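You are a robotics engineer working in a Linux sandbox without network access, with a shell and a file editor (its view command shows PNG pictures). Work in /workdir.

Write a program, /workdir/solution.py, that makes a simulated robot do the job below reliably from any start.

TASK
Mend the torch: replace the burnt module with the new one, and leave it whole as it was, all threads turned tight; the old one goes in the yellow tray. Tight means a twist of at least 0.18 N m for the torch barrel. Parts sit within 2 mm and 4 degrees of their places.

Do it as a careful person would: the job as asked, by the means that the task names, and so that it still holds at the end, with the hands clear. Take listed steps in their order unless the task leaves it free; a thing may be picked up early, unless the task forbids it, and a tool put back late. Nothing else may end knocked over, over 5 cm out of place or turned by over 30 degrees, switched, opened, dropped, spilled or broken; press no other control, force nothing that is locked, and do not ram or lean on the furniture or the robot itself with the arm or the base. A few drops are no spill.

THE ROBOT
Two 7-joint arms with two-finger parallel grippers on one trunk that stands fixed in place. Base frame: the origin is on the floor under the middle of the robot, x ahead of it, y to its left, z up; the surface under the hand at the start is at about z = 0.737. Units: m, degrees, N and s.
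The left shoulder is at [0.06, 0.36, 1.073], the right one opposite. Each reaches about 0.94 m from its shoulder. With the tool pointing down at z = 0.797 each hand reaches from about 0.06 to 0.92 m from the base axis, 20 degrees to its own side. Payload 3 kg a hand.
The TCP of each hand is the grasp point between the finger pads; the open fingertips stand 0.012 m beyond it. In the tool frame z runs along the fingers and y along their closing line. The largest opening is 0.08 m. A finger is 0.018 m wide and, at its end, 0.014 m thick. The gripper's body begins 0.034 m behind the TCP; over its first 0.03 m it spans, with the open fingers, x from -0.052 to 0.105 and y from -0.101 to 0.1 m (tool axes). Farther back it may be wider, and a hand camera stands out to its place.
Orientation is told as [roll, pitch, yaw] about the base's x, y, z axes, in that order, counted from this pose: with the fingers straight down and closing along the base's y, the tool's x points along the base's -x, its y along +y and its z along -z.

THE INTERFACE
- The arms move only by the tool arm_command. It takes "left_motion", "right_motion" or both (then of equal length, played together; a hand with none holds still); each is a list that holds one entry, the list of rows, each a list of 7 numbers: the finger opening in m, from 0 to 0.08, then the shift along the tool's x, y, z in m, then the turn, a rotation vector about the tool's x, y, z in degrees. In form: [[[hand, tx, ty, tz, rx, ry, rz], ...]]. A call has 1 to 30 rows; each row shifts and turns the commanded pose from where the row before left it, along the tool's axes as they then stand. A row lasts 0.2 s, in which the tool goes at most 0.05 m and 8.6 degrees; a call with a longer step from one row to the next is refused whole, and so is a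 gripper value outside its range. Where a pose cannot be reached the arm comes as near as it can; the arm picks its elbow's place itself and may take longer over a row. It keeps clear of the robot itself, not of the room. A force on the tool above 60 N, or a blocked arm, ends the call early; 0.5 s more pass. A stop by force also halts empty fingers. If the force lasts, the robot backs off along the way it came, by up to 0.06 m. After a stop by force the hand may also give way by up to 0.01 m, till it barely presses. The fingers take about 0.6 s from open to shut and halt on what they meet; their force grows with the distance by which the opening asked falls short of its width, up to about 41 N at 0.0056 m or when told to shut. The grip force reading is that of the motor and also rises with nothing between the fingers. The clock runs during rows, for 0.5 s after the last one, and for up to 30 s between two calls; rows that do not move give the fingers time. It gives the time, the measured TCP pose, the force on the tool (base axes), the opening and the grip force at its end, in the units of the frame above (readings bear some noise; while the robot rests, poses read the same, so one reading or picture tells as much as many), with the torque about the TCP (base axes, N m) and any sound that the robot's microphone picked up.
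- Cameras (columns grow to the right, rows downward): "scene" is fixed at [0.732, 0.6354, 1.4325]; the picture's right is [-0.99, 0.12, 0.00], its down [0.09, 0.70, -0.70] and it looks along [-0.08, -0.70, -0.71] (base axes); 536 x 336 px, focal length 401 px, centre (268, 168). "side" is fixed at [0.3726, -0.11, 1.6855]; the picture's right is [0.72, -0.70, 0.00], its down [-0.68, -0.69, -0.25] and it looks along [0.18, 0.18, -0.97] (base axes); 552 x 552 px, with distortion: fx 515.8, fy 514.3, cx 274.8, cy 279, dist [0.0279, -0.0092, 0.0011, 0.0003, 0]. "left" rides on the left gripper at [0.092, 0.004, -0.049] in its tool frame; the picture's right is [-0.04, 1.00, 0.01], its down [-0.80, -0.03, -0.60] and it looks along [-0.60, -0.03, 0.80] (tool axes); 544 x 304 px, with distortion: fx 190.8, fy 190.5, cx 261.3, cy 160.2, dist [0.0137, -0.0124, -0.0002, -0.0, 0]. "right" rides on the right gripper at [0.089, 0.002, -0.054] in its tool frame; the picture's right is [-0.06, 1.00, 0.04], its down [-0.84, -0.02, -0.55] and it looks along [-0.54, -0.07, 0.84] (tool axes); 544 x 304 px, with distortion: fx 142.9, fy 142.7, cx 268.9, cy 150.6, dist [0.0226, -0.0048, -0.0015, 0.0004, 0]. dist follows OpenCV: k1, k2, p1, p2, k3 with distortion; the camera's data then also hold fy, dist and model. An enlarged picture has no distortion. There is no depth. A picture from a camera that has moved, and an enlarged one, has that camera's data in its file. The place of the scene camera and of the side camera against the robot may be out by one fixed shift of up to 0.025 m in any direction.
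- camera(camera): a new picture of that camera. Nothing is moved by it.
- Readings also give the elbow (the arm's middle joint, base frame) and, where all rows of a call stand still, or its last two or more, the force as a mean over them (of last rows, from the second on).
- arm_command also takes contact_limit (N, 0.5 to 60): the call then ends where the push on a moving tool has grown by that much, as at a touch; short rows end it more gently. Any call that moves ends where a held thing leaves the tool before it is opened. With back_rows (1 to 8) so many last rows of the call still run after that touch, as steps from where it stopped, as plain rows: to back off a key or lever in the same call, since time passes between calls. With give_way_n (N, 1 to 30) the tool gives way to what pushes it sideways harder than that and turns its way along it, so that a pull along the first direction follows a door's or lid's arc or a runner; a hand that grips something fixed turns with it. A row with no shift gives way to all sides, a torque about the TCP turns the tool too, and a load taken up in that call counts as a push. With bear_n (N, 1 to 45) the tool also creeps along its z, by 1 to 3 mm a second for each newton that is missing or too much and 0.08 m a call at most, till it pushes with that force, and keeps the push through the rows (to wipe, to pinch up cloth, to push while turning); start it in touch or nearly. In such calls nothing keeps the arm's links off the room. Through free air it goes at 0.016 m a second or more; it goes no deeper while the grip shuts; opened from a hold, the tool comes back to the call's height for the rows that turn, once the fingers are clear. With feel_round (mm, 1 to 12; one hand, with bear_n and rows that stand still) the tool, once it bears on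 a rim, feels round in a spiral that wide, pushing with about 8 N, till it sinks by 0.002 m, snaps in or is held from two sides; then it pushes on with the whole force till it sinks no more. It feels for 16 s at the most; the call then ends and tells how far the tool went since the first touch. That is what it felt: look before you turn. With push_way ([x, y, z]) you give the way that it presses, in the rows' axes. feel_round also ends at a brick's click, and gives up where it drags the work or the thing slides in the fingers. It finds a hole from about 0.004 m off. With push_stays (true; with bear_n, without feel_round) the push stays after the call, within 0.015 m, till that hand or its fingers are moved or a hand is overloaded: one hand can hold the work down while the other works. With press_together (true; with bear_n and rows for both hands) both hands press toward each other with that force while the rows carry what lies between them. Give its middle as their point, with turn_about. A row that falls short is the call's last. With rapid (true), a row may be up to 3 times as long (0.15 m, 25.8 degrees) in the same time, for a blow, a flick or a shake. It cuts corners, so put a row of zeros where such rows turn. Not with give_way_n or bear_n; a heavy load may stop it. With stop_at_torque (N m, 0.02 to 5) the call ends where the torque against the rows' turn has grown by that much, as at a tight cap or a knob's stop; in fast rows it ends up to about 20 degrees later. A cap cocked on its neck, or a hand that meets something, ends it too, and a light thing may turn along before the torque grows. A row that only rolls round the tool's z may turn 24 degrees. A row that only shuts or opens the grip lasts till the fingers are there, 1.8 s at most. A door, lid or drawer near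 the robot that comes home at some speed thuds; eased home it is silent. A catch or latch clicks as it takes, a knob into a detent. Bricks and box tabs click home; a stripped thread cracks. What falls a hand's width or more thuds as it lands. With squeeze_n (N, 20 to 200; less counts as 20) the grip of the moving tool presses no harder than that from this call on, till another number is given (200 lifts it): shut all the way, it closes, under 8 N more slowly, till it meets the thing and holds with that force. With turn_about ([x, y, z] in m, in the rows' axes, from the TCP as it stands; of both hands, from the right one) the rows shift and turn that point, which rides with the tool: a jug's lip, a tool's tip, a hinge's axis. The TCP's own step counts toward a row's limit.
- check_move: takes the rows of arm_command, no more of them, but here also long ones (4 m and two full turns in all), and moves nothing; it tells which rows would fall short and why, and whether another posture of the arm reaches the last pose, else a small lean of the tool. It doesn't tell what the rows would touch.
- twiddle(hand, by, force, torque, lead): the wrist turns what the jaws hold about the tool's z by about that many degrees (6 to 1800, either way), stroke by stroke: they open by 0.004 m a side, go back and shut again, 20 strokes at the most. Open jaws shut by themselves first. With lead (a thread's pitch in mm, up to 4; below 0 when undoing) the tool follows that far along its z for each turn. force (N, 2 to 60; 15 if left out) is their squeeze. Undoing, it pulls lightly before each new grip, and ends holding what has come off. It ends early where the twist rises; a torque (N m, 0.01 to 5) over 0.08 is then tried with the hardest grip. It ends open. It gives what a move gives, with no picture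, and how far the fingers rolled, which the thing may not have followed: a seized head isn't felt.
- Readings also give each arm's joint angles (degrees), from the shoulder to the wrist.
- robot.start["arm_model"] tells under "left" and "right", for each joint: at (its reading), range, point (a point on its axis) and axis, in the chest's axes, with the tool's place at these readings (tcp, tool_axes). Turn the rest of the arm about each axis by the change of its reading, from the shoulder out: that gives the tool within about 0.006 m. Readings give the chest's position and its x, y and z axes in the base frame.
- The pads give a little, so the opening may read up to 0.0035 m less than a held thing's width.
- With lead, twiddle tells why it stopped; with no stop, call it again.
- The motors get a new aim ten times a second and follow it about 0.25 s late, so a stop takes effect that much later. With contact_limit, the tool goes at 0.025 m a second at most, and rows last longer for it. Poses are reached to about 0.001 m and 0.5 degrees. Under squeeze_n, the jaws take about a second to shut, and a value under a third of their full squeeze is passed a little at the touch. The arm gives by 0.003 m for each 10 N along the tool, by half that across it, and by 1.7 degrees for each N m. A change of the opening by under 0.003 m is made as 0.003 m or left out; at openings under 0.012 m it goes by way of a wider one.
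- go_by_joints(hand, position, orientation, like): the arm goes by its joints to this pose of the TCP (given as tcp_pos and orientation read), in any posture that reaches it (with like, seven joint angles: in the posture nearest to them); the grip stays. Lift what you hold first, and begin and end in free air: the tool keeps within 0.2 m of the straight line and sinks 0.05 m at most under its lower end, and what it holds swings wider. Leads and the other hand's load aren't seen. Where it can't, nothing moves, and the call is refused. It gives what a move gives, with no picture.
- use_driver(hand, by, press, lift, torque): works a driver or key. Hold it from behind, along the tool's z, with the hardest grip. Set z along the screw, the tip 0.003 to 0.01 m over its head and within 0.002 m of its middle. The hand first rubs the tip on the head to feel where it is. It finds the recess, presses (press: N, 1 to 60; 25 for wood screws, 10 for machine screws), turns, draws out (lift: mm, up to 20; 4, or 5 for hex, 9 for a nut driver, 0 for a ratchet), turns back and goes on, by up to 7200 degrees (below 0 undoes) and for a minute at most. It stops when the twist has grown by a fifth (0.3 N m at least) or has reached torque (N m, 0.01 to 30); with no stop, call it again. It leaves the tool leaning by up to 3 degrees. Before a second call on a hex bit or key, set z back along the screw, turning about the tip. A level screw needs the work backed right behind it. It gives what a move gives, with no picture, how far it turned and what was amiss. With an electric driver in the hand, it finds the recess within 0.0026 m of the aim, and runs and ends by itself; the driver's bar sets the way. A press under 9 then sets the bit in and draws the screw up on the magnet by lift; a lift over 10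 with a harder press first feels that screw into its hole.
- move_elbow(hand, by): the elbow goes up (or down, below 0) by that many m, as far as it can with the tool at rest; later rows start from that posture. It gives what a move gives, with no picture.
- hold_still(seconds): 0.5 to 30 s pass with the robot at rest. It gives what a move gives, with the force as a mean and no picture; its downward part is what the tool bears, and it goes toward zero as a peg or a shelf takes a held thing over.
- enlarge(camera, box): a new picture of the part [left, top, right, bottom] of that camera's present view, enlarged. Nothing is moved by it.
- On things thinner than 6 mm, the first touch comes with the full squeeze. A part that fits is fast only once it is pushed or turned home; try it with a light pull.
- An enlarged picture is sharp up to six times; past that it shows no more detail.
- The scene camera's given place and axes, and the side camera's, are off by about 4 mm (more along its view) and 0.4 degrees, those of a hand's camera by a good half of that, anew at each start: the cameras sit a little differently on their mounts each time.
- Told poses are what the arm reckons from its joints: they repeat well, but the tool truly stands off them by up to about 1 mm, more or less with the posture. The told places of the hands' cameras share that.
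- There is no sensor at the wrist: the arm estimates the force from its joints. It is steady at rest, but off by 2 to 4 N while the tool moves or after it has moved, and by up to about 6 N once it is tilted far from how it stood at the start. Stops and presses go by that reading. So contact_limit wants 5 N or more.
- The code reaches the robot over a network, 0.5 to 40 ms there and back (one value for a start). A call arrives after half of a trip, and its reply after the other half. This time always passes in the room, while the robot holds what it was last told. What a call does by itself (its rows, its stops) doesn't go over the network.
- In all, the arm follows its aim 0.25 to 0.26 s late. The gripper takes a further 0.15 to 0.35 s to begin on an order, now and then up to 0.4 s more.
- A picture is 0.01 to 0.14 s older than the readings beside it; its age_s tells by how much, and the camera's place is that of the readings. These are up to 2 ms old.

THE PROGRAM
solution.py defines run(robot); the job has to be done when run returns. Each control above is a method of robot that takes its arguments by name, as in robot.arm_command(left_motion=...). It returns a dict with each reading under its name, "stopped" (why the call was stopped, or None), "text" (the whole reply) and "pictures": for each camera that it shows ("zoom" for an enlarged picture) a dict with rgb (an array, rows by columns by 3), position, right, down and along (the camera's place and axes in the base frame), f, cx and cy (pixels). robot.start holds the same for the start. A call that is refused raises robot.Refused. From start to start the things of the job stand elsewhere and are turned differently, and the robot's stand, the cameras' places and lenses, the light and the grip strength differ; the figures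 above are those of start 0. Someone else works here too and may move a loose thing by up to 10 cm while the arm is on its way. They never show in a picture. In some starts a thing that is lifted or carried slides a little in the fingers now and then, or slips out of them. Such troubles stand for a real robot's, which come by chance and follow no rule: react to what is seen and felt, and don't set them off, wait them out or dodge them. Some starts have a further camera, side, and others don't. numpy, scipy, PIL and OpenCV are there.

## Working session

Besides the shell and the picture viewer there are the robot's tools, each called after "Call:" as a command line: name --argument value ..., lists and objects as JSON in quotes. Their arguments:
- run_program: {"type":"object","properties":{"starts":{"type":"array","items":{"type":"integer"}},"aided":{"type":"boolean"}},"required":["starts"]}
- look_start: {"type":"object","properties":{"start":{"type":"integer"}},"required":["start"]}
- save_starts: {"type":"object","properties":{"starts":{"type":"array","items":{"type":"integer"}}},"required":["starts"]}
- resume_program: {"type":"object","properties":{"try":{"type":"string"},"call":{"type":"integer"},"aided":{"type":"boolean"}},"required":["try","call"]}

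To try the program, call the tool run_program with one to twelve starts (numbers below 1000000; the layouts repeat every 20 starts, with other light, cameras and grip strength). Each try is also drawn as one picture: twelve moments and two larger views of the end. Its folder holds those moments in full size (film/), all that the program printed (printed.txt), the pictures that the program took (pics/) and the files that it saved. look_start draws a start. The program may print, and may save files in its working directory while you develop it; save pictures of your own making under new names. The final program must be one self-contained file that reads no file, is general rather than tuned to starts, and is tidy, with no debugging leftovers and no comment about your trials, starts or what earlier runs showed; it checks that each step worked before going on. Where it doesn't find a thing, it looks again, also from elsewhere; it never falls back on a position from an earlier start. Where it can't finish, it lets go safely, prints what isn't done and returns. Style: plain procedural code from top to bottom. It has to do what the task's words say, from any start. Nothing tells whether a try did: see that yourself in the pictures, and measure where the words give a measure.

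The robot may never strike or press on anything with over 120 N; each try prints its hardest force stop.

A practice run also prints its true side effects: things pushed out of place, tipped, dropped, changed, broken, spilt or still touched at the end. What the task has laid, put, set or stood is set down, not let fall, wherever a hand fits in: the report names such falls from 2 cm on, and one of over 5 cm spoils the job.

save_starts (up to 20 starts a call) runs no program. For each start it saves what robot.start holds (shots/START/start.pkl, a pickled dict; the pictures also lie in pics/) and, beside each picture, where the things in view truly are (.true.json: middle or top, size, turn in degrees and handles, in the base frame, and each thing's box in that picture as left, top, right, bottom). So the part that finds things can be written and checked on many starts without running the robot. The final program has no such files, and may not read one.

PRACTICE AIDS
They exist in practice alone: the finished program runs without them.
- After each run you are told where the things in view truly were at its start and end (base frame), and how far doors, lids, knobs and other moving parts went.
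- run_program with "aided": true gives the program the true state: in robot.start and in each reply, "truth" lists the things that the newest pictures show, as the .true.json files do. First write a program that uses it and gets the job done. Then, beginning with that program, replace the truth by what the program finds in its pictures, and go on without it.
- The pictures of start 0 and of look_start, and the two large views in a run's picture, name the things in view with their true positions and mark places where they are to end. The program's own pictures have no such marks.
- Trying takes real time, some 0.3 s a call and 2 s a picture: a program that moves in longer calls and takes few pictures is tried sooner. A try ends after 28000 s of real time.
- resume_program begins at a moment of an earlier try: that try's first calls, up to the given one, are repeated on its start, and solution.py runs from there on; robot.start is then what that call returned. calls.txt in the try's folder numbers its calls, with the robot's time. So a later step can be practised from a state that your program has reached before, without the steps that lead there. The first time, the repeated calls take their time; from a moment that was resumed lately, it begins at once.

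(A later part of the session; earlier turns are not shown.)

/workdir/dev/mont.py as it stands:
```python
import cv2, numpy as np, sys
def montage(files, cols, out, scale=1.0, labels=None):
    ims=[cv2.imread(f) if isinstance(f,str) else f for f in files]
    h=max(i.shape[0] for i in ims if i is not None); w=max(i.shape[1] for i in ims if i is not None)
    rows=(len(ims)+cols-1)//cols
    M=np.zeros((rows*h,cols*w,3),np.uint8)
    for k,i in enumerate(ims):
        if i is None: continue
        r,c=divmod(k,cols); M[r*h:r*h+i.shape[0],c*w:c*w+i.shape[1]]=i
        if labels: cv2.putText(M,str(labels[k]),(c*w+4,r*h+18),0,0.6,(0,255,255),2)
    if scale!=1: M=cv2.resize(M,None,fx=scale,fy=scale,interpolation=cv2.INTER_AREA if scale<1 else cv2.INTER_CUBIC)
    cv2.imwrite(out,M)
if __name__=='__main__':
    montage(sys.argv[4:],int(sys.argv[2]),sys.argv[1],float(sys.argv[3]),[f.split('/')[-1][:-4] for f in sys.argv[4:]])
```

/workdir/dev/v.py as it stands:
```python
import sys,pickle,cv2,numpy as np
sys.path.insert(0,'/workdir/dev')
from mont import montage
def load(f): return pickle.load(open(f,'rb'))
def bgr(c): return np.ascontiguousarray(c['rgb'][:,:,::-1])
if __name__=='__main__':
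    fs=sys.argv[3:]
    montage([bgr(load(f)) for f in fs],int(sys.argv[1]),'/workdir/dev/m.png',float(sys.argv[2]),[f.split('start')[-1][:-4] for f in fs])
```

Call:
run_program --starts '[20,21,22,24,27,28,29,30,31,33]' --aided true

```text
start 20: the program ran to its end; ended at 354 s after 243 calls; force stops 0; side effects: none; picture: runs/012_start20/film.png
truly, at the start (base frame, m): new module middle [0.529, -0.153, 0.751], turned -42.0 degrees; torch reflector middle [0.627, 0.13, 0.817], turned -88.0 degrees; torch lens middle [0.627, 0.13, 0.835], turned -88.0 degrees; torch barrel middle [0.627, 0.13, 0.814], turned 71.0 degrees; yellow tray top [0.636, -0.053, 0.741], turned -92.0 degrees; tumbler middle [0.553, 0.271, 0.783], turned 91.0 degrees; torch case middle [0.627, 0.13, 0.767], turned -88.0 degrees; wire middle [0.536, 0.52, 0.829], turned to 0.0 degrees (shut 0.0, open 80.0); wire middle [0.537, 0.52, 0.805], turned to -0.0 degrees (shut 0.0, open 80.0); flat brown box lid flap middle [0.63, -0.257, 0.738], turned to 0.0 degrees (shut 90.0, open 0.0); leaflet middle [0.844, 0.179, 0.869], turned -86.0 degrees; red lock peg middle [0.539, 0.492, 0.758], turned -88.0 degrees; wire middle [0.535, 0.548, 0.829], turned to 0.0 degrees (shut 0.0, open 80.0); flat brown box lid middle [0.634, -0.351, 0.738], turned to 0.0 degrees (shut 90.0, open 0.0); wire middle [0.536, 0.548, 0.805], turned to -0.0 degrees (shut 0.0, open 80.0); thick yellow wire middle [0.538, 0.52, 0.767], turned -88.0 degrees
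truly, at the end (base frame, m): new module middle [0.627, 0.129, 0.798], turned -44.0 degrees; torch reflector middle [0.627, 0.129, 0.817], turned -90.0 degrees; torch lens middle [0.626, 0.129, 0.835], turned -89.0 degrees; torch barrel middle [0.627, 0.13, 0.813], turned -8.0 degrees; burnt module middle [0.638, -0.053, 0.756], turned -71.0 degrees; yellow tray top [0.636, -0.053, 0.741], turned -92.0 degrees; torch case middle [0.627, 0.13, 0.767], turned -88.0 degrees; tumbler middle [0.553, 0.271, 0.783], turned 91.0 degrees; leaflet middle [0.844, 0.179, 0.869], turned -86.0 degrees; yellow tray middle [0.636, -0.053, 0.749], turned -92.0 degrees; red lock peg middle [0.539, 0.492, 0.758], turned -88.0 degrees; wire middle [0.536, 0.52, 0.829], turned to 0.0 degrees (shut 0.0, open 80.0); wire middle [0.537, 0.52, 0.805], turned to -0.0 degrees (shut 0.0, open 80.0); flat brown box left side middle [0.522, -0.556, 0.738], turned to 0.0 degrees (shut 90.0, open 0.0); tea jar middle [0.652, 0.528, 0.788], turned -178.0 degrees; thick yellow wire middle [0.538, 0.52, 0.767], turned -88.0 degrees
truly, parts that move: wire turns from 0 (shut) to 80 (open) degrees: 0 at the start, 0 to 0 on the way, 0 at the end; wire turns from 0 (shut) to 80 (open) degrees: -0 at the start, -0 to -0 on the way, -0 at the end; flat brown box lid flap turns from 90 (shut) to 0 (open) degrees: 0 at the start, 0 to 0 on the way, 0 at the end; wire turns from 0 (shut) to 80 (open) degrees: 0 at the start, 0 to 0 on the way, 0 at the end; flat brown box lid turns from 90 (shut) to 0 (open) degrees: 0 at the start, 0 to 0 on the way, 0 at the end; wire turns from 0 (shut) to 80 (open) degrees: -0 at the start, -0 to -0 on the way, -0 at the end; wire turns from 0 (shut) to 80 (open) degrees: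 0 at the start, 0 to 0 on the way, 0 at the end; flat brown box left side turns from 90 (shut) to 0 (open) degrees: 0 at the start, 0 to 0 on the way, 0 at the end

start 21: the program ran to its end; ended at 370 s after 254 calls; force stops 0; side effects: none; picture: runs/012_start21/film.png
truly, at the start (base frame, m): new module middle [0.495, -0.078, 0.753], turned -49.0 degrees; torch reflector middle [0.436, 0.067, 0.818], turned -92.0 degrees; torch lens middle [0.436, 0.067, 0.836], turned -92.0 degrees; torch barrel middle [0.436, 0.067, 0.814], turned -92.0 degrees; yellow tray top [0.331, 0.05, 0.743], turned 180.0 degrees; red lock peg middle [0.376, 0.435, 0.76], turned -92.0 degrees; leaflet middle [0.644, -0.001, 0.872], turned -93.0 degrees; plastic cup middle [0.722, -0.364, 0.804], turned 126.0 degrees; torch case middle [0.436, 0.067, 0.769], turned -92.0 degrees; leaflet middle [0.71, 0.676, 0.872], turned -87.0 degrees; flat brown box lid flap middle [0.411, -0.319, 0.741], turned to 0.0 degrees (shut 90.0, open 0.0); flat brown box right lid wing middle [0.516, -0.414, 0.741], turned to 0.0 degrees (shut 90.0, open 0.0)
truly, at the end (base frame, m): new module middle [0.436, 0.068, 0.799], turned -54.0 degrees; torch reflector middle [0.436, 0.068, 0.818], turned -92.0 degrees; torch lens middle [0.436, 0.069, 0.836], turned -91.0 degrees; torch barrel middle [0.436, 0.067, 0.814], turned 76.0 degrees; burnt module middle [0.331, 0.05, 0.758], turned -162.0 degrees; yellow tray top [0.331, 0.05, 0.743], turned 180.0 degrees; torch case middle [0.436, 0.067, 0.769], turned -91.0 degrees; yellow tray middle [0.331, 0.05, 0.751], turned 180.0 degrees; leaflet middle [0.644, -0.001, 0.872], turned -93.0 degrees; flat brown box back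 wall middle [0.403, -0.51, 0.741], turned to -0.0 degrees (shut 90.0, open 0.0); flat brown box middle [0.399, -0.614, 0.741], turned -2.0 degrees; flat brown box left back ear middle [0.286, -0.506, 0.741], turned to 0.0 degrees (shut 90.0, open 0.0); flat brown box left side middle [0.281, -0.609, 0.741], turned to 0.0 degrees (shut 90.0, open 0.0); flat brown box lid middle [0.407, -0.412, 0.741], turned to 0.0 degrees (shut 90.0, open 0.0); flat brown box front wall middle [0.395, -0.717, 0.741], turned to -0.0 degrees (shut 90.0, open 0.0); flat brown box left lid wing middle [0.299, -0.405, 0.741], turned to 0.0 degrees (shut 90.0, open 0.0)
truly, parts that move: flat brown box lid flap turns from 90 (shut) to 0 (open) degrees: 0 at the start, 0 to 0 on the way, 0 at the end; flat brown box right lid wing turns from 90 (shut) to 0 (open) degrees: 0 at the start, 0 to 0 on the way, 0 at the end; flat brown box back wall turns from 90 (shut) to 0 (open) degrees: -0 at the start, -0 to -0 on the way, -0 at the end; flat brown box left back ear turns from 90 (shut) to 0 (open) degrees: 0 at the start, 0 to 0 on the way, 0 at the end; flat brown box left side turns from 90 (shut) to 0 (open) degrees: 0 at the start, 0 to 0 on the way, 0 at the end; flat brown box lid turns from 90 (shut) to 0 (open) degrees: 0 at the start, 0 to 0 on the way, 0 at the end; flat brown box front wall turns from 90 (shut) to 0 (open) degrees: -0 at the start, -0 to -0 on the way, -0 at the end; flat brown box left lid wing turns from 90 (shut) to 0 (open) degrees: 0 at the start, 0 to 0 on the way, 0 at the end

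start 22: the program ran to its end; ended at 333 s after 238 calls; force stops 0; side effects: none; picture: runs/012_start22/film.png
truly, at the start (base frame, m): new module middle [0.462, -0.194, 0.749], turned -83.0 degrees; torch reflector middle [0.555, 0.093, 0.815], turned -96.0 degrees; torch lens middle [0.555, 0.093, 0.832], turned -96.0 degrees; torch barrel middle [0.555, 0.093, 0.81], turned -96.0 degrees; burnt module middle [0.555, 0.093, 0.795], turned -96.0 degrees; yellow tray top [0.433, 0.061, 0.738], turned -137.0 degrees; flat brown box lid flap middle [0.505, -0.29, 0.736], turned to 0.0 degrees (shut 90.0, open 0.0); tea jar middle [0.495, 0.294, 0.785], turned 145.0 degrees; leaflet middle [0.758, -0.054, 0.867], turned -86.0 degrees; flat brown box lid middle [0.495, -0.383, 0.736], turned to 0.0 degrees (shut 90.0, open 0.0); plastic cup middle [0.637, 0.3, 0.8], turned 115.0 degrees; flat brown box right lid wing middle [0.603, -0.392, 0.736], turned to 0.0 degrees (shut 90.0, open 0.0); flat brown box left lid wing middle [0.388, -0.369, 0.736], turned to 0.0 degrees (shut 90.0, open 0.0); red lock peg middle [0.519, 0.471, 0.754], turned -96.0 degrees; torch case middle [0.555, 0.093, 0.765], turned -96.0 degrees; thick yellow wire middle [0.521, 0.496, 0.762], turned -96.0 degrees
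truly, at the end (base frame, m): new module middle [0.555, 0.093, 0.795], turned -78.0 degrees; torch reflector middle [0.555, 0.092, 0.815], turned -93.0 degrees; torch lens middle [0.555, 0.092, 0.832], turned -93.0 degrees; torch barrel middle [0.555, 0.093, 0.81], turned -55.0 degrees; burnt module middle [0.434, 0.06, 0.753], turned -124.0 degrees; yellow tray top [0.433, 0.061, 0.738], turned -137.0 degrees; torch case middle [0.555, 0.093, 0.765], turned -95.0 degrees; yellow tray middle [0.433, 0.061, 0.745], turned -137.0 degrees; tea jar middle [0.495, 0.294, 0.785], turned 145.0 degrees; plastic cup middle [0.637, 0.3, 0.8], turned 115.0 degrees; leaflet middle [0.758, -0.054, 0.867], turned -86.0 degrees; flat brown box left side middle [0.357, -0.571, 0.736], turned to 0.0 degrees (shut 90.0, open 0.0); flat brown box left back ear middle [0.368, -0.469, 0.736], turned to 0.0 degrees (shut 90.0, open 0.0); flat brown box middle [0.474, -0.584, 0.736], turned -6.0 degrees; flat brown box left front ear middle [0.346, -0.676, 0.736], turned to -0.0 degrees (shut 90.0, open 0.0); tumbler middle [0.886, 0.282, 0.78], turned 114.0 degrees
truly, parts that move: flat brown box lid flap turns from 90 (shut) to 0 (open) degrees: 0 at the start, 0 to 0 on the way, 0 at the end; flat brown box lid turns from 90 (shut) to 0 (open) degrees: 0 at the start, 0 to 0 on the way, 0 at the end; flat brown box right lid wing turns from 90 (shut) to 0 (open) degrees: 0 at the start, 0 to 0 on the way, 0 at the end; flat brown box left lid wing turns from 90 (shut) to 0 (open) degrees: 0 at the start, 0 to 0 on the way, 0 at the end; flat brown box left side turns from 90 (shut) to 0 (open) degrees: 0 at the start, 0 to 0 on the way, 0 at the end; flat brown box left back ear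 turns from 90 (shut) to 0 (open) degrees: 0 at the start, 0 to 0 on the way, 0 at the end; flat brown box left front ear turns from 90 (shut) to 0 (open) degrees: -0 at the start, -0 to -0 on the way, -0 at the end; flat brown box back wall turns from 90 (shut) to 0 (open) degrees: -0 at the start, -0 to -0 on the way, -0 at the end

start 24: the program ran to its end; ended at 371 s after 251 calls; force stops 0; side effects: none; picture: runs/012_start24/film.png
truly, at the start (base frame, m): new module middle [0.39, -0.236, 0.744], turned -28.0 degrees; torch reflector middle [0.463, 0.007, 0.804], turned -97.0 degrees; torch lens middle [0.463, 0.007, 0.819], turned -97.0 degrees; torch barrel middle [0.463, 0.007, 0.8], turned -97.0 degrees; burnt module middle [0.463, 0.007, 0.786], turned -97.0 degrees; yellow tray top [0.354, -0.073, 0.735], turned 146.0 degrees; tumbler middle [0.562, 0.355, 0.777], turned -140.0 degrees; flat brown box lid flap middle [0.408, -0.376, 0.732], turned to 0.0 degrees (shut 90.0, open 0.0); flat brown box lid middle [0.398, -0.469, 0.732], turned to 0.0 degrees (shut 90.0, open 0.0); flat brown box right lid wing middle [0.506, -0.479, 0.732], turned to 0.0 degrees (shut 90.0, open 0.0); leaflet middle [0.636, -0.039, 0.863], turned -96.0 degrees; flat brown box left lid wing middle [0.29, -0.453, 0.732], turned to 0.0 degrees (shut 90.0, open 0.0); yellow tray middle [0.354, -0.073, 0.742], turned 146.0 degrees; torch case middle [0.463, 0.007, 0.758], turned -97.0 degrees; tea jar middle [0.736, -0.394, 0.781], turned -27.0 degrees; flat brown box back wall middle [0.386, -0.566, 0.732], turned to -0.0 degrees (shut 90.0, open 0.0)
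truly, at the end (base frame, m): new module middle [0.463, 0.007, 0.786], turned -30.0 degrees; torch reflector middle [0.451, 0.148, 0.744], turned -171.0 degrees; torch lens middle [0.45, 0.015, 0.837], turned 164.0 degrees; torch barrel middle [0.463, 0.007, 0.8], turned 73.0 degrees; burnt module middle [0.354, -0.073, 0.748], turned 160.0 degrees; yellow tray top [0.354, -0.073, 0.735], turned 146.0 degrees; torch case middle [0.463, 0.007, 0.758], turned -96.0 degrees; leaflet middle [0.636, -0.039, 0.863], turned -96.0 degrees; yellow tray middle [0.354, -0.073, 0.742], turned 146.0 degrees; tumbler middle [0.562, 0.355, 0.777], turned -140.0 degrees; flat brown box back wall middle [0.386, -0.566, 0.732], turned to -0.0 degrees (shut 90.0, open 0.0); flat brown box left back ear middle [0.269, -0.553, 0.732], turned to 0.0 degrees (shut 90.0, open 0.0); flat brown box lid middle [0.398, -0.469, 0.732], turned to 0.0 degrees (shut 90.0, open 0.0); flat brown box middle [0.374, -0.669, 0.732], turned -7.0 degrees; flat brown box left lid wing middle [0.29, -0.453, 0.732], turned to 0.0 degrees (shut 90.0, open 0.0); flat brown box left side middle [0.257, -0.655, 0.732], turned to 0.0 degrees (shut 90.0, open 0.0)
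truly, parts that move: flat brown box lid flap turns from 90 (shut) to 0 (open) degrees: 0 at the start, 0 to 0 on the way, 0 at the end; flat brown box lid turns from 90 (shut) to 0 (open) degrees: 0 at the start, 0 to 0 on the way, 0 at the end; flat brown box right lid wing turns from 90 (shut) to 0 (open) degrees: 0 at the start, 0 to 0 on the way, 0 at the end; flat brown box left lid wing turns from 90 (shut) to 0 (open) degrees: 0 at the start, 0 to 0 on the way, 0 at the end; flat brown box back wall turns from 90 (shut) to 0 (open) degrees: -0 at the start, -0 to -0 on the way, -0 at the end; flat brown box right back ear turns from 90 (shut) to 0 (open) degrees: 0 at the start, 0 to 0 on the way, 0 at the end; flat brown box right side turns from 90 (shut) to 0 (open) degrees: 0 at the start, 0 to 0 on the way, 0 at the end; wire turns from 0 (shut) to 80 (open) degrees: 0 at the start, 0 to 0 on the way, 0 at the end

start 27: the program ran to its end; ended at 170 s after 145 calls; force stops 0; side effects: hl burnt was dropped, not set down; picture: runs/012_start27/film.png
truly, at the start (base frame, m): new module middle [0.644, -0.107, 0.762], turned 35.0 degrees; torch reflector middle [0.684, 0.092, 0.829], turned -97.0 degrees; torch lens middle [0.684, 0.091, 0.847], turned -97.0 degrees; torch barrel middle [0.684, 0.091, 0.824], turned -97.0 degrees; burnt module middle [0.684, 0.092, 0.809], turned -97.0 degrees; yellow tray top [0.554, -0.093, 0.751], turned 86.0 degrees; tumbler middle [0.558, 0.177, 0.793], turned 6.0 degrees; torch case middle [0.684, 0.091, 0.778], turned -97.0 degrees; yellow tray middle [0.554, -0.093, 0.758], turned 86.0 degrees; flat brown box lid flap middle [0.629, -0.292, 0.748], turned to 0.0 degrees (shut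 90.0, open 0.0); flat brown box left lid wing middle [0.511, -0.369, 0.748], turned to 0.0 degrees (shut 90.0, open 0.0); flat brown box lid middle [0.619, -0.385, 0.748], turned to 0.0 degrees (shut 90.0, open 0.0); red lock peg middle [0.652, 0.463, 0.768], turned -97.0 degrees; leaflet middle [0.851, 0.03, 0.879], turned -91.0 degrees; plastic cup middle [0.846, -0.326, 0.812], turned 73.0 degrees; thick yellow wire middle [0.654, 0.491, 0.777], turned -97.0 degrees
truly, at the end (base frame, m): new module middle [0.644, -0.107, 0.762], turned 35.0 degrees; torch reflector middle [0.661, 0.253, 0.762], turned -121.0 degrees; torch lens middle [0.661, 0.254, 0.779], turned -122.0 degrees; torch barrel middle [0.552, 0.096, 0.779], turned 172.0 degrees; burnt module middle [0.691, 0.199, 0.747], turned -130.0 degrees; yellow tray top [0.554, -0.093, 0.751], turned 86.0 degrees; leaflet middle [0.851, 0.03, 0.879], turned -91.0 degrees; torch case middle [0.684, 0.092, 0.778], turned -96.0 degrees; yellow tray middle [0.554, -0.093, 0.758], turned 86.0 degrees; tumbler middle [0.558, 0.192, 0.793], turned 6.0 degrees; flat brown box left side middle [0.478, -0.571, 0.748], turned to 0.0 degrees (shut 90.0, open 0.0); flat brown box left front ear middle [0.466, -0.676, 0.748], turned to -0.0 degrees (shut 90.0, open 0.0); flat brown box left back ear middle [0.49, -0.469, 0.748], turned to 0.0 degrees (shut 90.0, open 0.0); flat brown box middle [0.595, -0.584, 0.748], turned -7.0 degrees; flat brown box lid flap middle [0.629, -0.292, 0.748], turned to 0.0 degrees (shut 90.0, open 0.0); flat brown box left lid wing middle [0.511, -0.369, 0.748], turned to 0.0 degrees (shut 90.0, open 0.0)
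truly, parts that move: flat brown box lid flap turns from 90 (shut) to 0 (open) degrees: 0 at the start, 0 to 0 on the way, 0 at the end; flat brown box left lid wing turns from 90 (shut) to 0 (open) degrees: 0 at the start, 0 to 0 on the way, 0 at the end; flat brown box lid turns from 90 (shut) to 0 (open) degrees: 0 at the start, 0 to 0 on the way, 0 at the end; flat brown box left side turns from 90 (shut) to 0 (open) degrees: 0 at the start, 0 to 0 on the way, 0 at the end; flat brown box left front ear turns from 90 (shut) to 0 (open) degrees: -0 at the start, -0 to -0 on the way, -0 at the end; flat brown box left back ear turns from 90 (shut) to 0 (open) degrees: 0 at the start, 0 to 0 on the way, 0 at the end; wire turns from 0 (shut) to 80 (open) degrees: 0 at the start, 0 to 0 on the way, 0 at the end; wire turns from 0 (shut) to 80 (open) degrees: 0 at the start, 0 to 0 on the way, 0 at the end
LOST

start 28: the program ran to its end; ended at 120 s after 88 calls; force stops 0; side effects: none; picture: runs/012_start28/film.png
truly, at the start (base frame, m): new module middle [0.431, -0.017, 0.76], turned 180.0 degrees; torch reflector middle [0.442, 0.073, 0.823], turned -89.0 degrees; torch lens middle [0.442, 0.073, 0.84], turned -89.0 degrees; torch barrel middle [0.442, 0.073, 0.819], turned -89.0 degrees; burnt module middle [0.442, 0.073, 0.804], turned -89.0 degrees; yellow tray top [0.327, -0.07, 0.751], turned -44.0 degrees; tumbler middle [0.612, -0.284, 0.793], turned -13.0 degrees; flat brown box right lid wing middle [0.547, -0.404, 0.748], turned to 0.0 degrees (shut 90.0, open 0.0); flat brown box lid flap middle [0.438, -0.314, 0.748], turned to 0.0 degrees (shut 90.0, open 0.0); red lock peg middle [0.363, 0.436, 0.768], turned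 -89.0 degrees; leaflet middle [0.709, 0.043, 0.879], turned -92.0 degrees; flat brown box lid middle [0.439, -0.408, 0.748], turned to 0.0 degrees (shut 90.0, open 0.0); flat brown box right back ear middle [0.558, -0.505, 0.748], turned to 0.0 degrees (shut 90.0, open 0.0); torch case middle [0.442, 0.073, 0.776], turned -89.0 degrees; flat brown box back wall middle [0.44, -0.506, 0.748], turned to -0.0 degrees (shut 90.0, open 0.0); flat brown box left lid wing middle [0.33, -0.406, 0.748], turned to 0.0 degrees (shut 90.0, open 0.0)
truly, at the end (base frame, m): new module middle [0.431, -0.017, 0.76], turned 180.0 degrees; torch reflector middle [0.443, 0.074, 0.823], turned -88.0 degrees; torch lens middle [0.443, 0.074, 0.84], turned -88.0 degrees; torch barrel middle [0.442, 0.073, 0.824], turned -179.0 degrees; burnt module middle [0.442, 0.073, 0.804], turned -88.0 degrees; yellow tray top [0.327, -0.07, 0.751], turned -44.0 degrees; torch case middle [0.442, 0.073, 0.776], turned -89.0 degrees; leaflet middle [0.709, 0.043, 0.879], turned -92.0 degrees; yellow tray middle [0.327, -0.07, 0.757], turned -44.0 degrees; flat brown box left side middle [0.323, -0.611, 0.748], turned to 0.0 degrees (shut 90.0, open 0.0); flat brown box left back ear middle [0.322, -0.508, 0.748], turned to 0.0 degrees (shut 90.0, open 0.0); flat brown box middle [0.442, -0.609, 0.748], turned 1.0 degrees; flat brown box back wall middle [0.44, -0.506, 0.748], turned to -0.0 degrees (shut 90.0, open 0.0); flat brown box left lid wing middle [0.33, -0.406, 0.748], turned to 0.0 degrees (shut 90.0, open 0.0); flat brown box left front ear middle [0.325, -0.716, 0.748], turned to -0.0 degrees (shut 90.0, open 0.0); flat brown box lid middle [0.439, -0.408, 0.748], turned to 0.0 degrees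 (shut 90.0, open 0.0)
truly, parts that move: flat brown box right lid wing turns from 90 (shut) to 0 (open) degrees: 0 at the start, 0 to 0 on the way, 0 at the end; flat brown box lid flap turns from 90 (shut) to 0 (open) degrees: 0 at the start, 0 to 0 on the way, 0 at the end; flat brown box lid turns from 90 (shut) to 0 (open) degrees: 0 at the start, 0 to 0 on the way, 0 at the end; flat brown box right back ear turns from 90 (shut) to 0 (open) degrees: 0 at the start, 0 to 0 on the way, 0 at the end; flat brown box back wall turns from 90 (shut) to 0 (open) degrees: -0 at the start, -0 to -0 on the way, -0 at the end; flat brown box left lid wing turns from 90 (shut) to 0 (open) degrees: 0 at the start, 0 to 0 on the way, 0 at the end; flat brown box left side turns from 90 (shut) to 0 (open) degrees: 0 at the start, 0 to 0 on the way, 0 at the end; flat brown box left back ear turns from 90 (shut) to 0 (open) degrees: 0 at the start, 0 to 0 on the way, 0 at the end
LOST

start 29: the program ran to its end; ended at 350 s after 257 calls; force stops 0; side effects: none; picture: runs/012_start29/film.png
truly, at the start (base frame, m): new module middle [0.493, 0.013, 0.746], turned -25.0 degrees; torch reflector middle [0.583, 0.087, 0.814], turned -85.0 degrees; torch lens middle [0.583, 0.087, 0.832], turned -85.0 degrees; torch barrel middle [0.583, 0.087, 0.811], turned 176.0 degrees; yellow tray top [0.565, -0.095, 0.735], turned 48.0 degrees; tumbler middle [0.732, -0.24, 0.777], turned -34.0 degrees; flat brown box lid flap middle [0.605, -0.299, 0.733], turned to 0.0 degrees (shut 90.0, open 0.0); flat brown box lid middle [0.613, -0.392, 0.733], turned to 0.0 degrees (shut 90.0, open 0.0); flat brown box right lid wing middle [0.721, -0.381, 0.733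], turned to 0.0 degrees (shut 90.0, open 0.0); yellow tray middle [0.565, -0.095, 0.743], turned 48.0 degrees; flat brown box left lid wing middle [0.505, -0.398, 0.733], turned to 0.0 degrees (shut 90.0, open 0.0); flat brown box back wall middle [0.621, -0.49, 0.733], turned to -0.0 degrees (shut 90.0, open 0.0); wire middle [0.478, 0.477, 0.814], turned to -0.0 degrees (shut 0.0, open 80.0); wire middle [0.476, 0.502, 0.814], turned to -0.0 degrees (shut 0.0, open 80.0); flat brown box right back ear middle [0.739, -0.481, 0.733], turned to 0.0 degrees (shut 90.0, open 0.0); flat brown box left back ear middle [0.504, -0.5, 0.733], turned to 0.0 degrees (shut 90.0, open 0.0)
truly, at the end (base frame, m): new module middle [0.583, 0.087, 0.794], turned -76.0 degrees; torch reflector middle [0.583, 0.087, 0.814], turned -85.0 degrees; torch lens middle [0.584, 0.086, 0.832], turned -85.0 degrees; torch barrel middle [0.584, 0.087, 0.81], turned 162.0 degrees; burnt module middle [0.565, -0.095, 0.75], turned -107.0 degrees; yellow tray top [0.565, -0.095, 0.735], turned 48.0 degrees; torch case middle [0.584, 0.087, 0.763], turned -85.0 degrees; leaflet middle [0.788, 0.124, 0.864], turned -93.0 degrees; yellow tray middle [0.565, -0.095, 0.743], turned 48.0 degrees; tumbler middle [0.732, -0.24, 0.777], turned -34.0 degrees; flat brown box left back ear middle [0.504, -0.5, 0.733], turned to 0.0 degrees (shut 90.0, open 0.0); flat brown box left side middle [0.512, -0.603, 0.733], turned to 0.0 degrees (shut 90.0, open 0.0); flat brown box lid flap middle [0.605, -0.299, 0.733], turned to 0.0 degrees (shut 90.0, open 0.0); flat brown box left lid wing middle [0.505, -0.398, 0.733], turned to 0.0 degrees (shut 90.0, open 0.0); flat brown box left front ear middle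 [0.521, -0.708, 0.733], turned to -0.0 degrees (shut 90.0, open 0.0)
truly, parts that move: flat brown box lid flap turns from 90 (shut) to 0 (open) degrees: 0 at the start, 0 to 0 on the way, 0 at the end; flat brown box lid turns from 90 (shut) to 0 (open) degrees: 0 at the start, 0 to 0 on the way, 0 at the end; flat brown box right lid wing turns from 90 (shut) to 0 (open) degrees: 0 at the start, 0 to 0 on the way, 0 at the end; flat brown box left lid wing turns from 90 (shut) to 0 (open) degrees: 0 at the start, 0 to 0 on the way, 0 at the end; flat brown box back wall turns from 90 (shut) to 0 (open) degrees: -0 at the start, -0 to -0 on the way, -0 at the end; wire turns from 0 (shut) to 80 (open) degrees: -0 at the start, -0 to -0 on the way, -0 at the end; wire turns from 0 (shut) to 80 (open) degrees: -0 at the start, -0 to -0 on the way, -0 at the end; flat brown box right back ear turns from 90 (shut) to 0 (open) degrees: 0 at the start, 0 to 0 on the way, 0 at the end

start 30: the program ran to its end; ended at 364 s after 236 calls; force stops 0; side effects: none; picture: runs/012_start30/film.png
truly, at the start (base frame, m): new module middle [0.567, 0.014, 0.754], turned -46.0 degrees; torch reflector middle [0.505, 0.154, 0.821], turned -84.0 degrees; torch lens middle [0.505, 0.154, 0.839], turned -84.0 degrees; torch barrel middle [0.505, 0.154, 0.816], turned -84.0 degrees; burnt module middle [0.505, 0.154, 0.801], turned -84.0 degrees; yellow tray top [0.403, 0.05, 0.743], turned 27.0 degrees; tumbler middle [0.475, 0.347, 0.785], turned -75.0 degrees; yellow tray middle [0.403, 0.05, 0.75], turned 27.0 degrees; tea jar middle [0.576, -0.152, 0.79], turned -15.0 degrees; torch case middle [0.505, 0.154, 0.77], turned -84.0 degrees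; flat brown box lid flap middle [0.535, -0.232, 0.74], turned to 0.0 degrees (shut 90.0, open 0.0); red lock peg middle [0.392, 0.513, 0.759], turned -84.0 degrees; leaflet middle [0.737, 0.077, 0.872], turned -76.0 degrees; thick yellow wire middle [0.39, 0.54, 0.767], turned -84.0 degrees; thick grey wire middle [0.387, 0.566, 0.767], turned -84.0 degrees; flat brown box left lid wing middle [0.437, -0.333, 0.74], turned to 0.0 degrees (shut 90.0, open 0.0)
truly, at the end (base frame, m): new module middle [0.504, 0.154, 0.801], turned -48.0 degrees; torch reflector middle [0.504, 0.155, 0.821], turned -84.0 degrees; torch lens middle [0.504, 0.156, 0.839], turned -84.0 degrees; torch barrel middle [0.505, 0.154, 0.816], turned 11.0 degrees; burnt module middle [0.403, 0.05, 0.758], turned -127.0 degrees; yellow tray top [0.403, 0.05, 0.743], turned 27.0 degrees; torch case middle [0.505, 0.154, 0.77], turned -83.0 degrees; yellow tray middle [0.403, 0.05, 0.75], turned 27.0 degrees; tumbler middle [0.475, 0.347, 0.785], turned -75.0 degrees; leaflet middle [0.737, 0.077, 0.872], turned -76.0 degrees; tea jar middle [0.576, -0.152, 0.79], turned -15.0 degrees; flat brown box left side middle [0.449, -0.537, 0.74], turned to 0.0 degrees (shut 90.0, open 0.0); flat brown box left front ear middle [0.46, -0.642, 0.74], turned to -0.0 degrees (shut 90.0, open 0.0); flat brown box left back ear middle [0.438, -0.435, 0.74], turned to 0.0 degrees (shut 90.0, open 0.0); red lock peg middle [0.392, 0.513, 0.759], turned -84.0 degrees; flat brown box lid flap middle [0.535, -0.232, 0.74], turned to 0.0 degrees (shut 90.0, open 0.0)
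truly, parts that move: flat brown box lid flap turns from 90 (shut) to 0 (open) degrees: 0 at the start, 0 to 0 on the way, 0 at the end; flat brown box left lid wing turns from 90 (shut) to 0 (open) degrees: 0 at the start, 0 to 0 on the way, 0 at the end; flat brown box left side turns from 90 (shut) to 0 (open) degrees: 0 at the start, 0 to 0 on the way, 0 at the end; flat brown box left front ear turns from 90 (shut) to 0 (open) degrees: -0 at the start, -0 to -0 on the way, -0 at the end; flat brown box left back ear turns from 90 (shut) to 0 (open) degrees: 0 at the start, 0 to 0 on the way, 0 at the end; flat brown box front wall turns from 90 (shut) to 0 (open) degrees: -0 at the start, -0 to -0 on the way, -0 at the end; flat brown box wall top turns from 90 (shut) to 0 (open) degrees: -0 at the start, -0 to -0 on the way, -0 at the end; flat brown box back wall turns from 90 (shut) to 0 (open) degrees: -0 at the start, -0 to -0 on the way, -0 at the end

start 31: the program ran to its end; ended at 349 s after 240 calls; force stops 0; side effects: none; picture: runs/012_start31/film.png
truly, at the start (base frame, m): new module middle [0.464, 0.003, 0.746], turned -26.0 degrees; torch reflector middle [0.516, 0.079, 0.815], turned -84.0 degrees; torch lens middle [0.516, 0.079, 0.833], turned -84.0 degrees; torch barrel middle [0.516, 0.079, 0.81], turned -84.0 degrees; burnt module middle [0.516, 0.079, 0.794], turned -84.0 degrees; yellow tray top [0.381, -0.042, 0.735], turned 106.0 degrees; wire middle [0.402, 0.46, 0.826], turned to -0.0 degrees (shut 0.0, open 80.0); wire middle [0.401, 0.46, 0.801], turned to -0.0 degrees (shut 0.0, open 80.0); wire middle [0.399, 0.489, 0.826], turned to -0.0 degrees (shut 0.0, open 80.0); leaflet middle [0.7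, 0.119, 0.863], turned -88.0 degrees; red lock peg middle [0.403, 0.431, 0.753], turned -84.0 degrees; torch case middle [0.516, 0.079, 0.763], turned -84.0 degrees; wire middle [0.396, 0.518, 0.826], turned to -0.0 degrees (shut 0.0, open 80.0); thick yellow wire middle [0.4, 0.46, 0.762], turned -84.0 degrees; thick grey wire middle [0.397, 0.489, 0.762], turned -84.0 degrees; wire middle [0.393, 0.547, 0.826], turned to -0.0 degrees (shut 0.0, open 80.0)
truly, at the end (base frame, m): new module middle [0.516, 0.079, 0.794], turned -66.0 degrees; torch reflector middle [0.516, 0.08, 0.815], turned -84.0 degrees; torch lens middle [0.516, 0.08, 0.833], turned -84.0 degrees; torch barrel middle [0.516, 0.079, 0.81], turned 175.0 degrees; burnt module middle [0.381, -0.042, 0.75], turned -48.0 degrees; yellow tray top [0.381, -0.042, 0.735], turned 106.0 degrees; torch case middle [0.516, 0.079, 0.763], turned -83.0 degrees; leaflet middle [0.7, 0.119, 0.863], turned -88.0 degrees; yellow tray middle [0.381, -0.042, 0.743], turned 106.0 degrees; red lock peg middle [0.403, 0.431, 0.753], turned -84.0 degrees; flat brown box left back ear middle [0.452, -0.511, 0.732], turned to 0.0 degrees (shut 90.0, open 0.0); flat brown box left side middle [0.463, -0.613, 0.732], turned to 0.0 degrees (shut 90.0, open 0.0); flat brown box lid flap middle [0.548, -0.307, 0.732], turned to 0.0 degrees (shut 90.0, open 0.0); flat brown box left lid wing middle [0.45, -0.409, 0.732], turned to 0.0 degrees (shut 90.0, open 0.0); flat brown box left front ear middle [0.474, -0.717, 0.732], turned to -0.0 degrees (shut 90.0, open 0.0); flat brown box back wall middle [0.569, -0.497, 0.732], turned to -0.0 degrees (shut 90.0, open 0.0)
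truly, parts that move: wire turns from 0 (shut) to 80 (open) degrees: -0 at the start, -0 to -0 on the way, -0 at the end; wire turns from 0 (shut) to 80 (open) degrees: -0 at the start, -0 to -0 on the way, -0 at the end; wire turns from 0 (shut) to 80 (open) degrees: -0 at the start, -0 to -0 on the way, -0 at the end; wire turns from 0 (shut) to 80 (open) degrees: -0 at the start, -0 to -0 on the way, -0 at the end; wire turns from 0 (shut) to 80 (open) degrees: -0 at the start, -0 to -0 on the way, -0 at the end; flat brown box left back ear turns from 90 (shut) to 0 (open) degrees: 0 at the start, 0 to 0 on the way, 0 at the end; flat brown box left side turns from 90 (shut) to 0 (open) degrees: 0 at the start, 0 to 0 on the way, 0 at the end; flat brown box left lid wing turns from 90 (shut) to 0 (open) degrees: 0 at the start, 0 to 0 on the way, 0 at the end

start 33: the program ran to its end; ended at 353 s after 251 calls; force stops 0; side effects: none; picture: runs/012_start33/film.png
truly, at the start (base frame, m): new module middle [0.316, -0.109, 0.762], turned 145.0 degrees; torch reflector middle [0.44, 0.043, 0.831], turned -95.0 degrees; torch lens middle [0.44, 0.043, 0.849], turned -95.0 degrees; torch barrel middle [0.44, 0.043, 0.827], turned -95.0 degrees; yellow tray top [0.442, -0.125, 0.751], turned 131.0 degrees; yellow tray middle [0.442, -0.125, 0.759], turned 131.0 degrees; flat brown box lid flap middle [0.396, -0.342, 0.749], turned to 0.0 degrees (shut 90.0, open 0.0); leaflet middle [0.697, 0.001, 0.88], turned -100.0 degrees; flat brown box right lid wing middle [0.495, -0.442, 0.749], turned to 0.0 degrees (shut 90.0, open 0.0); torch case middle [0.44, 0.043, 0.779], turned -95.0 degrees; flat brown box lid middle [0.387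, -0.435, 0.749], turned to 0.0 degrees (shut 90.0, open 0.0); wire middle [0.399, 0.44, 0.841], turned to 0.0 degrees (shut 0.0, open 80.0); wire middle [0.399, 0.44, 0.817], turned to 0.0 degrees (shut 0.0, open 80.0); flat brown box right back ear middle [0.496, -0.544, 0.749], turned to 0.0 degrees (shut 90.0, open 0.0); wire middle [0.401, 0.469, 0.841], turned to 0.0 degrees (shut 0.0, open 80.0); flat brown box left lid wing middle [0.279, -0.422, 0.749], turned to 0.0 degrees (shut 90.0, open 0.0)
truly, at the end (base frame, m): new module middle [0.44, 0.043, 0.811], turned 146.0 degrees; torch reflector middle [0.44, 0.043, 0.831], turned -95.0 degrees; torch lens middle [0.44, 0.043, 0.849], turned -96.0 degrees; torch barrel middle [0.44, 0.043, 0.827], turned -107.0 degrees; burnt module middle [0.442, -0.126, 0.766], turned -35.0 degrees; yellow tray top [0.442, -0.125, 0.751], turned 131.0 degrees; torch case middle [0.44, 0.043, 0.779], turned -96.0 degrees; yellow tray middle [0.442, -0.125, 0.759], turned 131.0 degrees; leaflet middle [0.697, 0.001, 0.88], turned -100.0 degrees; flat brown box back wall middle [0.378, -0.533, 0.749], turned to -0.0 degrees (shut 90.0, open 0.0); flat brown box middle [0.369, -0.635, 0.749], turned -5.0 degrees; flat brown box left back ear middle [0.261, -0.523, 0.749], turned to 0.0 degrees (shut 90.0, open 0.0); flat brown box left side middle [0.251, -0.625, 0.749], turned to 0.0 degrees (shut 90.0, open 0.0); flat brown box lid middle [0.387, -0.435, 0.749], turned to 0.0 degrees (shut 90.0, open 0.0); flat brown box right back ear middle [0.496, -0.544, 0.749], turned to 0.0 degrees (shut 90.0, open 0.0); red lock peg middle [0.399, 0.411, 0.769], turned -95.0 degrees
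truly, parts that move: flat brown box lid flap turns from 90 (shut) to 0 (open) degrees: 0 at the start, 0 to 0 on the way, 0 at the end; flat brown box right lid wing turns from 90 (shut) to 0 (open) degrees: 0 at the start, 0 to 0 on the way, 0 at the end; flat brown box lid turns from 90 (shut) to 0 (open) degrees: 0 at the start, 0 to 0 on the way, 0 at the end; wire turns from 0 (shut) to 80 (open) degrees: 0 at the start, 0 to 0 on the way, 0 at the end; wire turns from 0 (shut) to 80 (open) degrees: 0 at the start, 0 to 0 on the way, 0 at the end; flat brown box right back ear turns from 90 (shut) to 0 (open) degrees: 0 at the start, 0 to 0 on the way, 0 at the end; wire turns from 0 (shut) to 80 (open) degrees: 0 at the start, 0 to 0 on the way, 0 at the end; flat brown box left lid wing turns from 90 (shut) to 0 (open) degrees: 0 at the start, 0 to 0 on the way, 0 at the end
```

```bash
cd /workdir && for i in 24; do echo == $i; grep -v "^undo" runs/012_start$i/log.txt | sed -e 's/ g [0-9.]* F \[[^]]*\]//' | cut -c1-130 | sed -n '8,13p;26,41p'; done; for i in 27 28; do echo == $i; grep -v "^undo" runs/012_start$i/log.txt | sed -e 's/ g [0-9.]* F \[[^]]*\]//' | cut -c1-520; done; grep MOVED runs/012*/log.txt
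```

```text
== 24
  grip torch reflector t138.3 z0.0743 rel [-0.2 -0.   1.3] tilt 0 w 0.0381  []
  lift t140.1 z0.1052 rel [ 0.1 -0.6  2.2] tilt 0 w 0.0381  []
  over t144.3 z0.1624 rel [-0.7 -0.4  1.4] tilt 0 w 0.0381  []
  hover t146.1 z0.0422 rel [-0.5 -0.4  1.2] tilt 0 w 0.0381  []
  touch -0.4 t151.4 z0.0145 rel [-0.1  0.2  1.5] tilt 0 w 0.0381 stopped in row 8 (left hand): the force on the tool changed by as
  placed torch reflector [-0.011  0.14   0.013] 0
  grip torch reflector t232.3 z0.0140 rel [1.3 0.4 1. ] tilt 0 w 0.0381  []
  lift t235.0 z0.0453 rel [-0.6 -1.  32.3] tilt 0 w 0.0359  []
  over t238.9 z0.1627 rel [ 62.7 129.1 149.4] tilt 0 w 0.0359  []
  hover t240.0 z0.1068 rel [ 59.7 129.4  93.7] tilt 0 w 0.0359  []
  touch -3.7 t246.2 z0.0713 rel [ 61.8 128.7  58.9] tilt 0 w 0.0359  []
  placed torch reflector [-0.013  0.141  0.013] 0
  grip torch barrel t258.8 z0.0403 rel [-0.4 -0.8 12.3] tilt 0 w 0.0522  []
  lift t260.3 z0.0700 rel [-0.2 -0.3 12. ] tilt 0 w 0.0522  []
  over t263.2 z0.1622 rel [ 0.1 -1.  12.2] tilt 0 w 0.0522  []
  hover t264.0 z0.1711 rel [ 0.3 -0.7 12.1] tilt 0 w 0.0522  []
  touch -0.4 t276.2 z0.0876 rel [-0.1  0.5 12.6] tilt 1 w 0.0518 stopped in row 16 (left hand): the force on the tool changed by a
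do 103.0 0 0.0 1150.0 7 None rise -0.0062 [0.16, 0.05, -0.06]
do 73.0 0 0.0 32.0 2 the twist at the wrist rose to the torque asked for rise -0.006 [-0.11, 0.24, -0.16]
  placed torch barrel [0.    0.    0.069] 0
END {'new module': ([0.463, 0.007, 0.786], -30.0, 0, [0.773, 0.799]), 'reflector': ([0.451, 0.148, 0.744], -171.0, 0, [0.731, 0.75
[[np.float64(1.1), np.float64(0.8), np.float64(0.5), np.float64(0.1)], [np.float64(0.6), np.float64(0.7), np.float64(0.4), np.floa
== 27
  off t107.5 z0.1048 rel [ 0.3 -0.9 15.8] tilt 0 w 0.058  []
  stack [array([ 0., -1.]), array([ 0., -1.]), array([ 0., -1.])]
  lift t110.5 z0.1759 rel [ 1.  -1.  15.9] tilt 1 w 0.0581  []
  over t112.6 z0.1744 rel [ 0.9 -0.4 16.4] tilt 1 w 0.0581  []
  hover t114.1 z0.0773 rel [ 0.2 -0.  16.3] tilt 1 w 0.0581  []
  touch 8.3 t119.6 z0.0572 rel [ 1.1  0.  16.2] tilt 1 w 0.0581 stopped in row 4 (left hand): the force on the tool changed by as much []
  placed torch barrel [-0.131  0.005  0.032] 0
  grip torch reflector t133.1 z0.0833 rel [-0.7 -0.9  1.3] tilt 1 w 0.0426  []
  lift t134.9 z0.1137 rel [-0.6 -0.9  1.7] tilt 1 w 0.0426  []
  over t137.9 z0.1745 rel [-0.7 -0.6  1.5] tilt 1 w 0.0426  []
  hover t139.8 z0.0447 rel [-0.6  0.   1.7] tilt 1 w 0.0426  []
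  touch -0.4 t144.8 z0.0162 rel [-0.8 -0.8  1.2] tilt 0 w 0.0426 stopped in row 9 (left hand): the force on the tool changed by as much []
  placed torch reflector [-0.009  0.139  0.015] 0
  grip burnt module t158.6 z0.0721 rel [-0.5 -0.8 10.1] tilt 1 w 0.0293  []
  lift t160.1 z0.1016 rel [-0.3 -0.5  9.6] tilt 1 w 0.0293  []
UNEXPECTED t 161.5 p [0.6825, 0.0899, 0.9224] o [0.1, -0.2, -19.7] F [-1.8, 0.5, -0.9] M [0.06, -0.24, 0.07] w 0.0113 g 0.0 j [16.2, 31.9, 8.5, 96.1, -5.8, 52.2, 7.3] stop stopped in row 3 (left hand): the held thing left the tool; the commanded pose is now the measured one
after {'new module': ([0.644, -0.107, 0.762], 35.0, 0, [0.747, 0.776]), 'reflector': ([0.668, 0.241, 0.762], -120.0, 0, [0.747, 0.776]), 'lens': ([0.668, 0.242, 0.779], -120.0, 0, [0.77, 0.789]), 'barrel': ([0.552, 0.096, 0.779], 172.0, 0, [0.747, 0.811]), 'burnt module': ([0.686, 0.205, 0.746], -131.0, 180, [0.731, 0.761]), 'case': ([0.684, 0.092, 0.778], -96.0, 0, [0.753, 0.803])}
['clock: 161.5', "left joints allow a turn about the tool's z of: [240.0, -120.0]", 'stopped in row 3 (left hand): the held thing left the tool; the commanded pose is now the measured one']
DROPPED {'new module': ([0.644, -0.107, 0.762], 35.0, 0, [0.747, 0.776]), 'reflector': ([0.661, 0.253, 0.762], -121.0, 0, [0.747, 0.776]), 'lens': ([0.661, 0.254, 0.779], -122.0, 0, [0.77, 0.789]), 'barrel': ([0.552, 0.096, 0.779], 172.0, 0, [0.747, 0.811]), 'burnt module': ([0.692, 0.199, 0.747], -130.0, 180, [0.732, 0.762]), 'case': ([0.684, 0.092, 0.778], -96.0, 0, [0.753, 0.803])}
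== 28
  off t108.1 z0.0965 rel [ 0.1  0.3 14.5] tilt 0 w 0.0545  []
  stack [array([0., 0.]), array([1., 1.]), array([1., 1.])]
UNEXPECTED t 110.5 p [0.4414, 0.0733, 0.9033] o [-0.1, 0.1, -20.1] F [-0.4, -0.2, -0.8] M [0.15, 0.0, 0.03] w 0.0496 g 0.0 j [18.8, 4.5, 17.9, 141.6, -2.3, 34.2, 18.4] stop stopped in row 11 (left hand): the held thing left the tool; the commanded pose is now the measured one
after {'new module': ([0.431, -0.017, 0.76], 180.0, 0, [0.747, 0.774]), 'reflector': ([0.443, 0.074, 0.823], -88.0, 0, [0.809, 0.837]), 'lens': ([0.443, 0.074, 0.84], -88.0, 0, [0.831, 0.848]), 'barrel': ([0.442, 0.073, 0.824], -179.0, 0, [0.795, 0.854]), 'burnt module': ([0.442, 0.073, 0.804], -88.0, 0, [0.791, 0.818]), 'case': ([0.442, 0.073, 0.776], -89.0, 0, [0.753, 0.799])}
['clock: 110.5', "left joints allow a turn about the tool's z of: [230.0, -100.0]", 'stopped in row 11 (left hand): the held thing left the tool; the commanded pose is now the measured one']
DROPPED {'new module': ([0.431, -0.017, 0.76], 180.0, 0, [0.747, 0.774]), 'reflector': ([0.443, 0.074, 0.823], -88.0, 0, [0.809, 0.837]), 'lens': ([0.443, 0.074, 0.84], -88.0, 0, [0.831, 0.848]), 'barrel': ([0.442, 0.073, 0.824], -179.0, 0, [0.795, 0.854]), 'burnt module': ([0.442, 0.073, 0.804], -88.0, 0, [0.791, 0.818]), 'case': ([0.442, 0.073, 0.776], -89.0, 0, [0.753, 0.799])}
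runs/012_start29/log.txt:MOVED torch barrel [0.593      0.227      0.78029732] [0.614 0.301 0.764] 0
runs/012_start29/log.txt:MOVED torch barrel [0.614      0.301      0.78029732] [0.619 0.317 0.764] 0
```

```bash
cd /workdir && python3 dev/v.py 3 1.1 runs/012_start24/{26_see_reflector,27_grip,28_lift}.pkl runs/012_start27/{04_hover,lost,d0,d2}.pkl runs/012_start28/lost.pkl $(ls runs/012_start29/*see_barrel.pkl | tail -1) 2>&1 | tail -1; ls runs/012_start24 | tr '\n' ' '
```

```text
01_before.pkl 02_after.pkl 03_lift.pkl 04_hover.pkl 05_low.pkl 06_left.pkl 07_see_reflector.pkl 08_grip.pkl 09_lift.pkl 10_hover.pkl 11_low.pkl 12_left.pkl 13_see_burnt.pkl 14_grip.pkl 15_lift.pkl 16_hover.pkl 17_low.pkl 18_left.pkl 19_seat.pkl 19_wide.pkl 20_see_new.pkl 21_grip.pkl 22_lift.pkl 23_hover.pkl 24_low.pkl 25_left.pkl 25_wide.pkl 26_see_reflector.pkl 27_grip.pkl 28_lift.pkl 29_hover.pkl 30_low.pkl 31_left.pkl 31_wide.pkl 32_see_barrel.pkl 33_grip.pkl 34_lift.pkl 35_hover.pkl 36_low.pkl 37_tw.pkl 38_tw.pkl 39_left.pkl c0.pkl c1.pkl c2.pkl c3.pkl calls.txt film film.png log.txt m0.pkl m1.pkl m2.pkl pics printed.txt s0.pkl s1.pkl s2.pkl s3.pkl solution.py tray.pkl x.pkl z0.pkl z1.pkl z2.pkl z3.pkl 
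```

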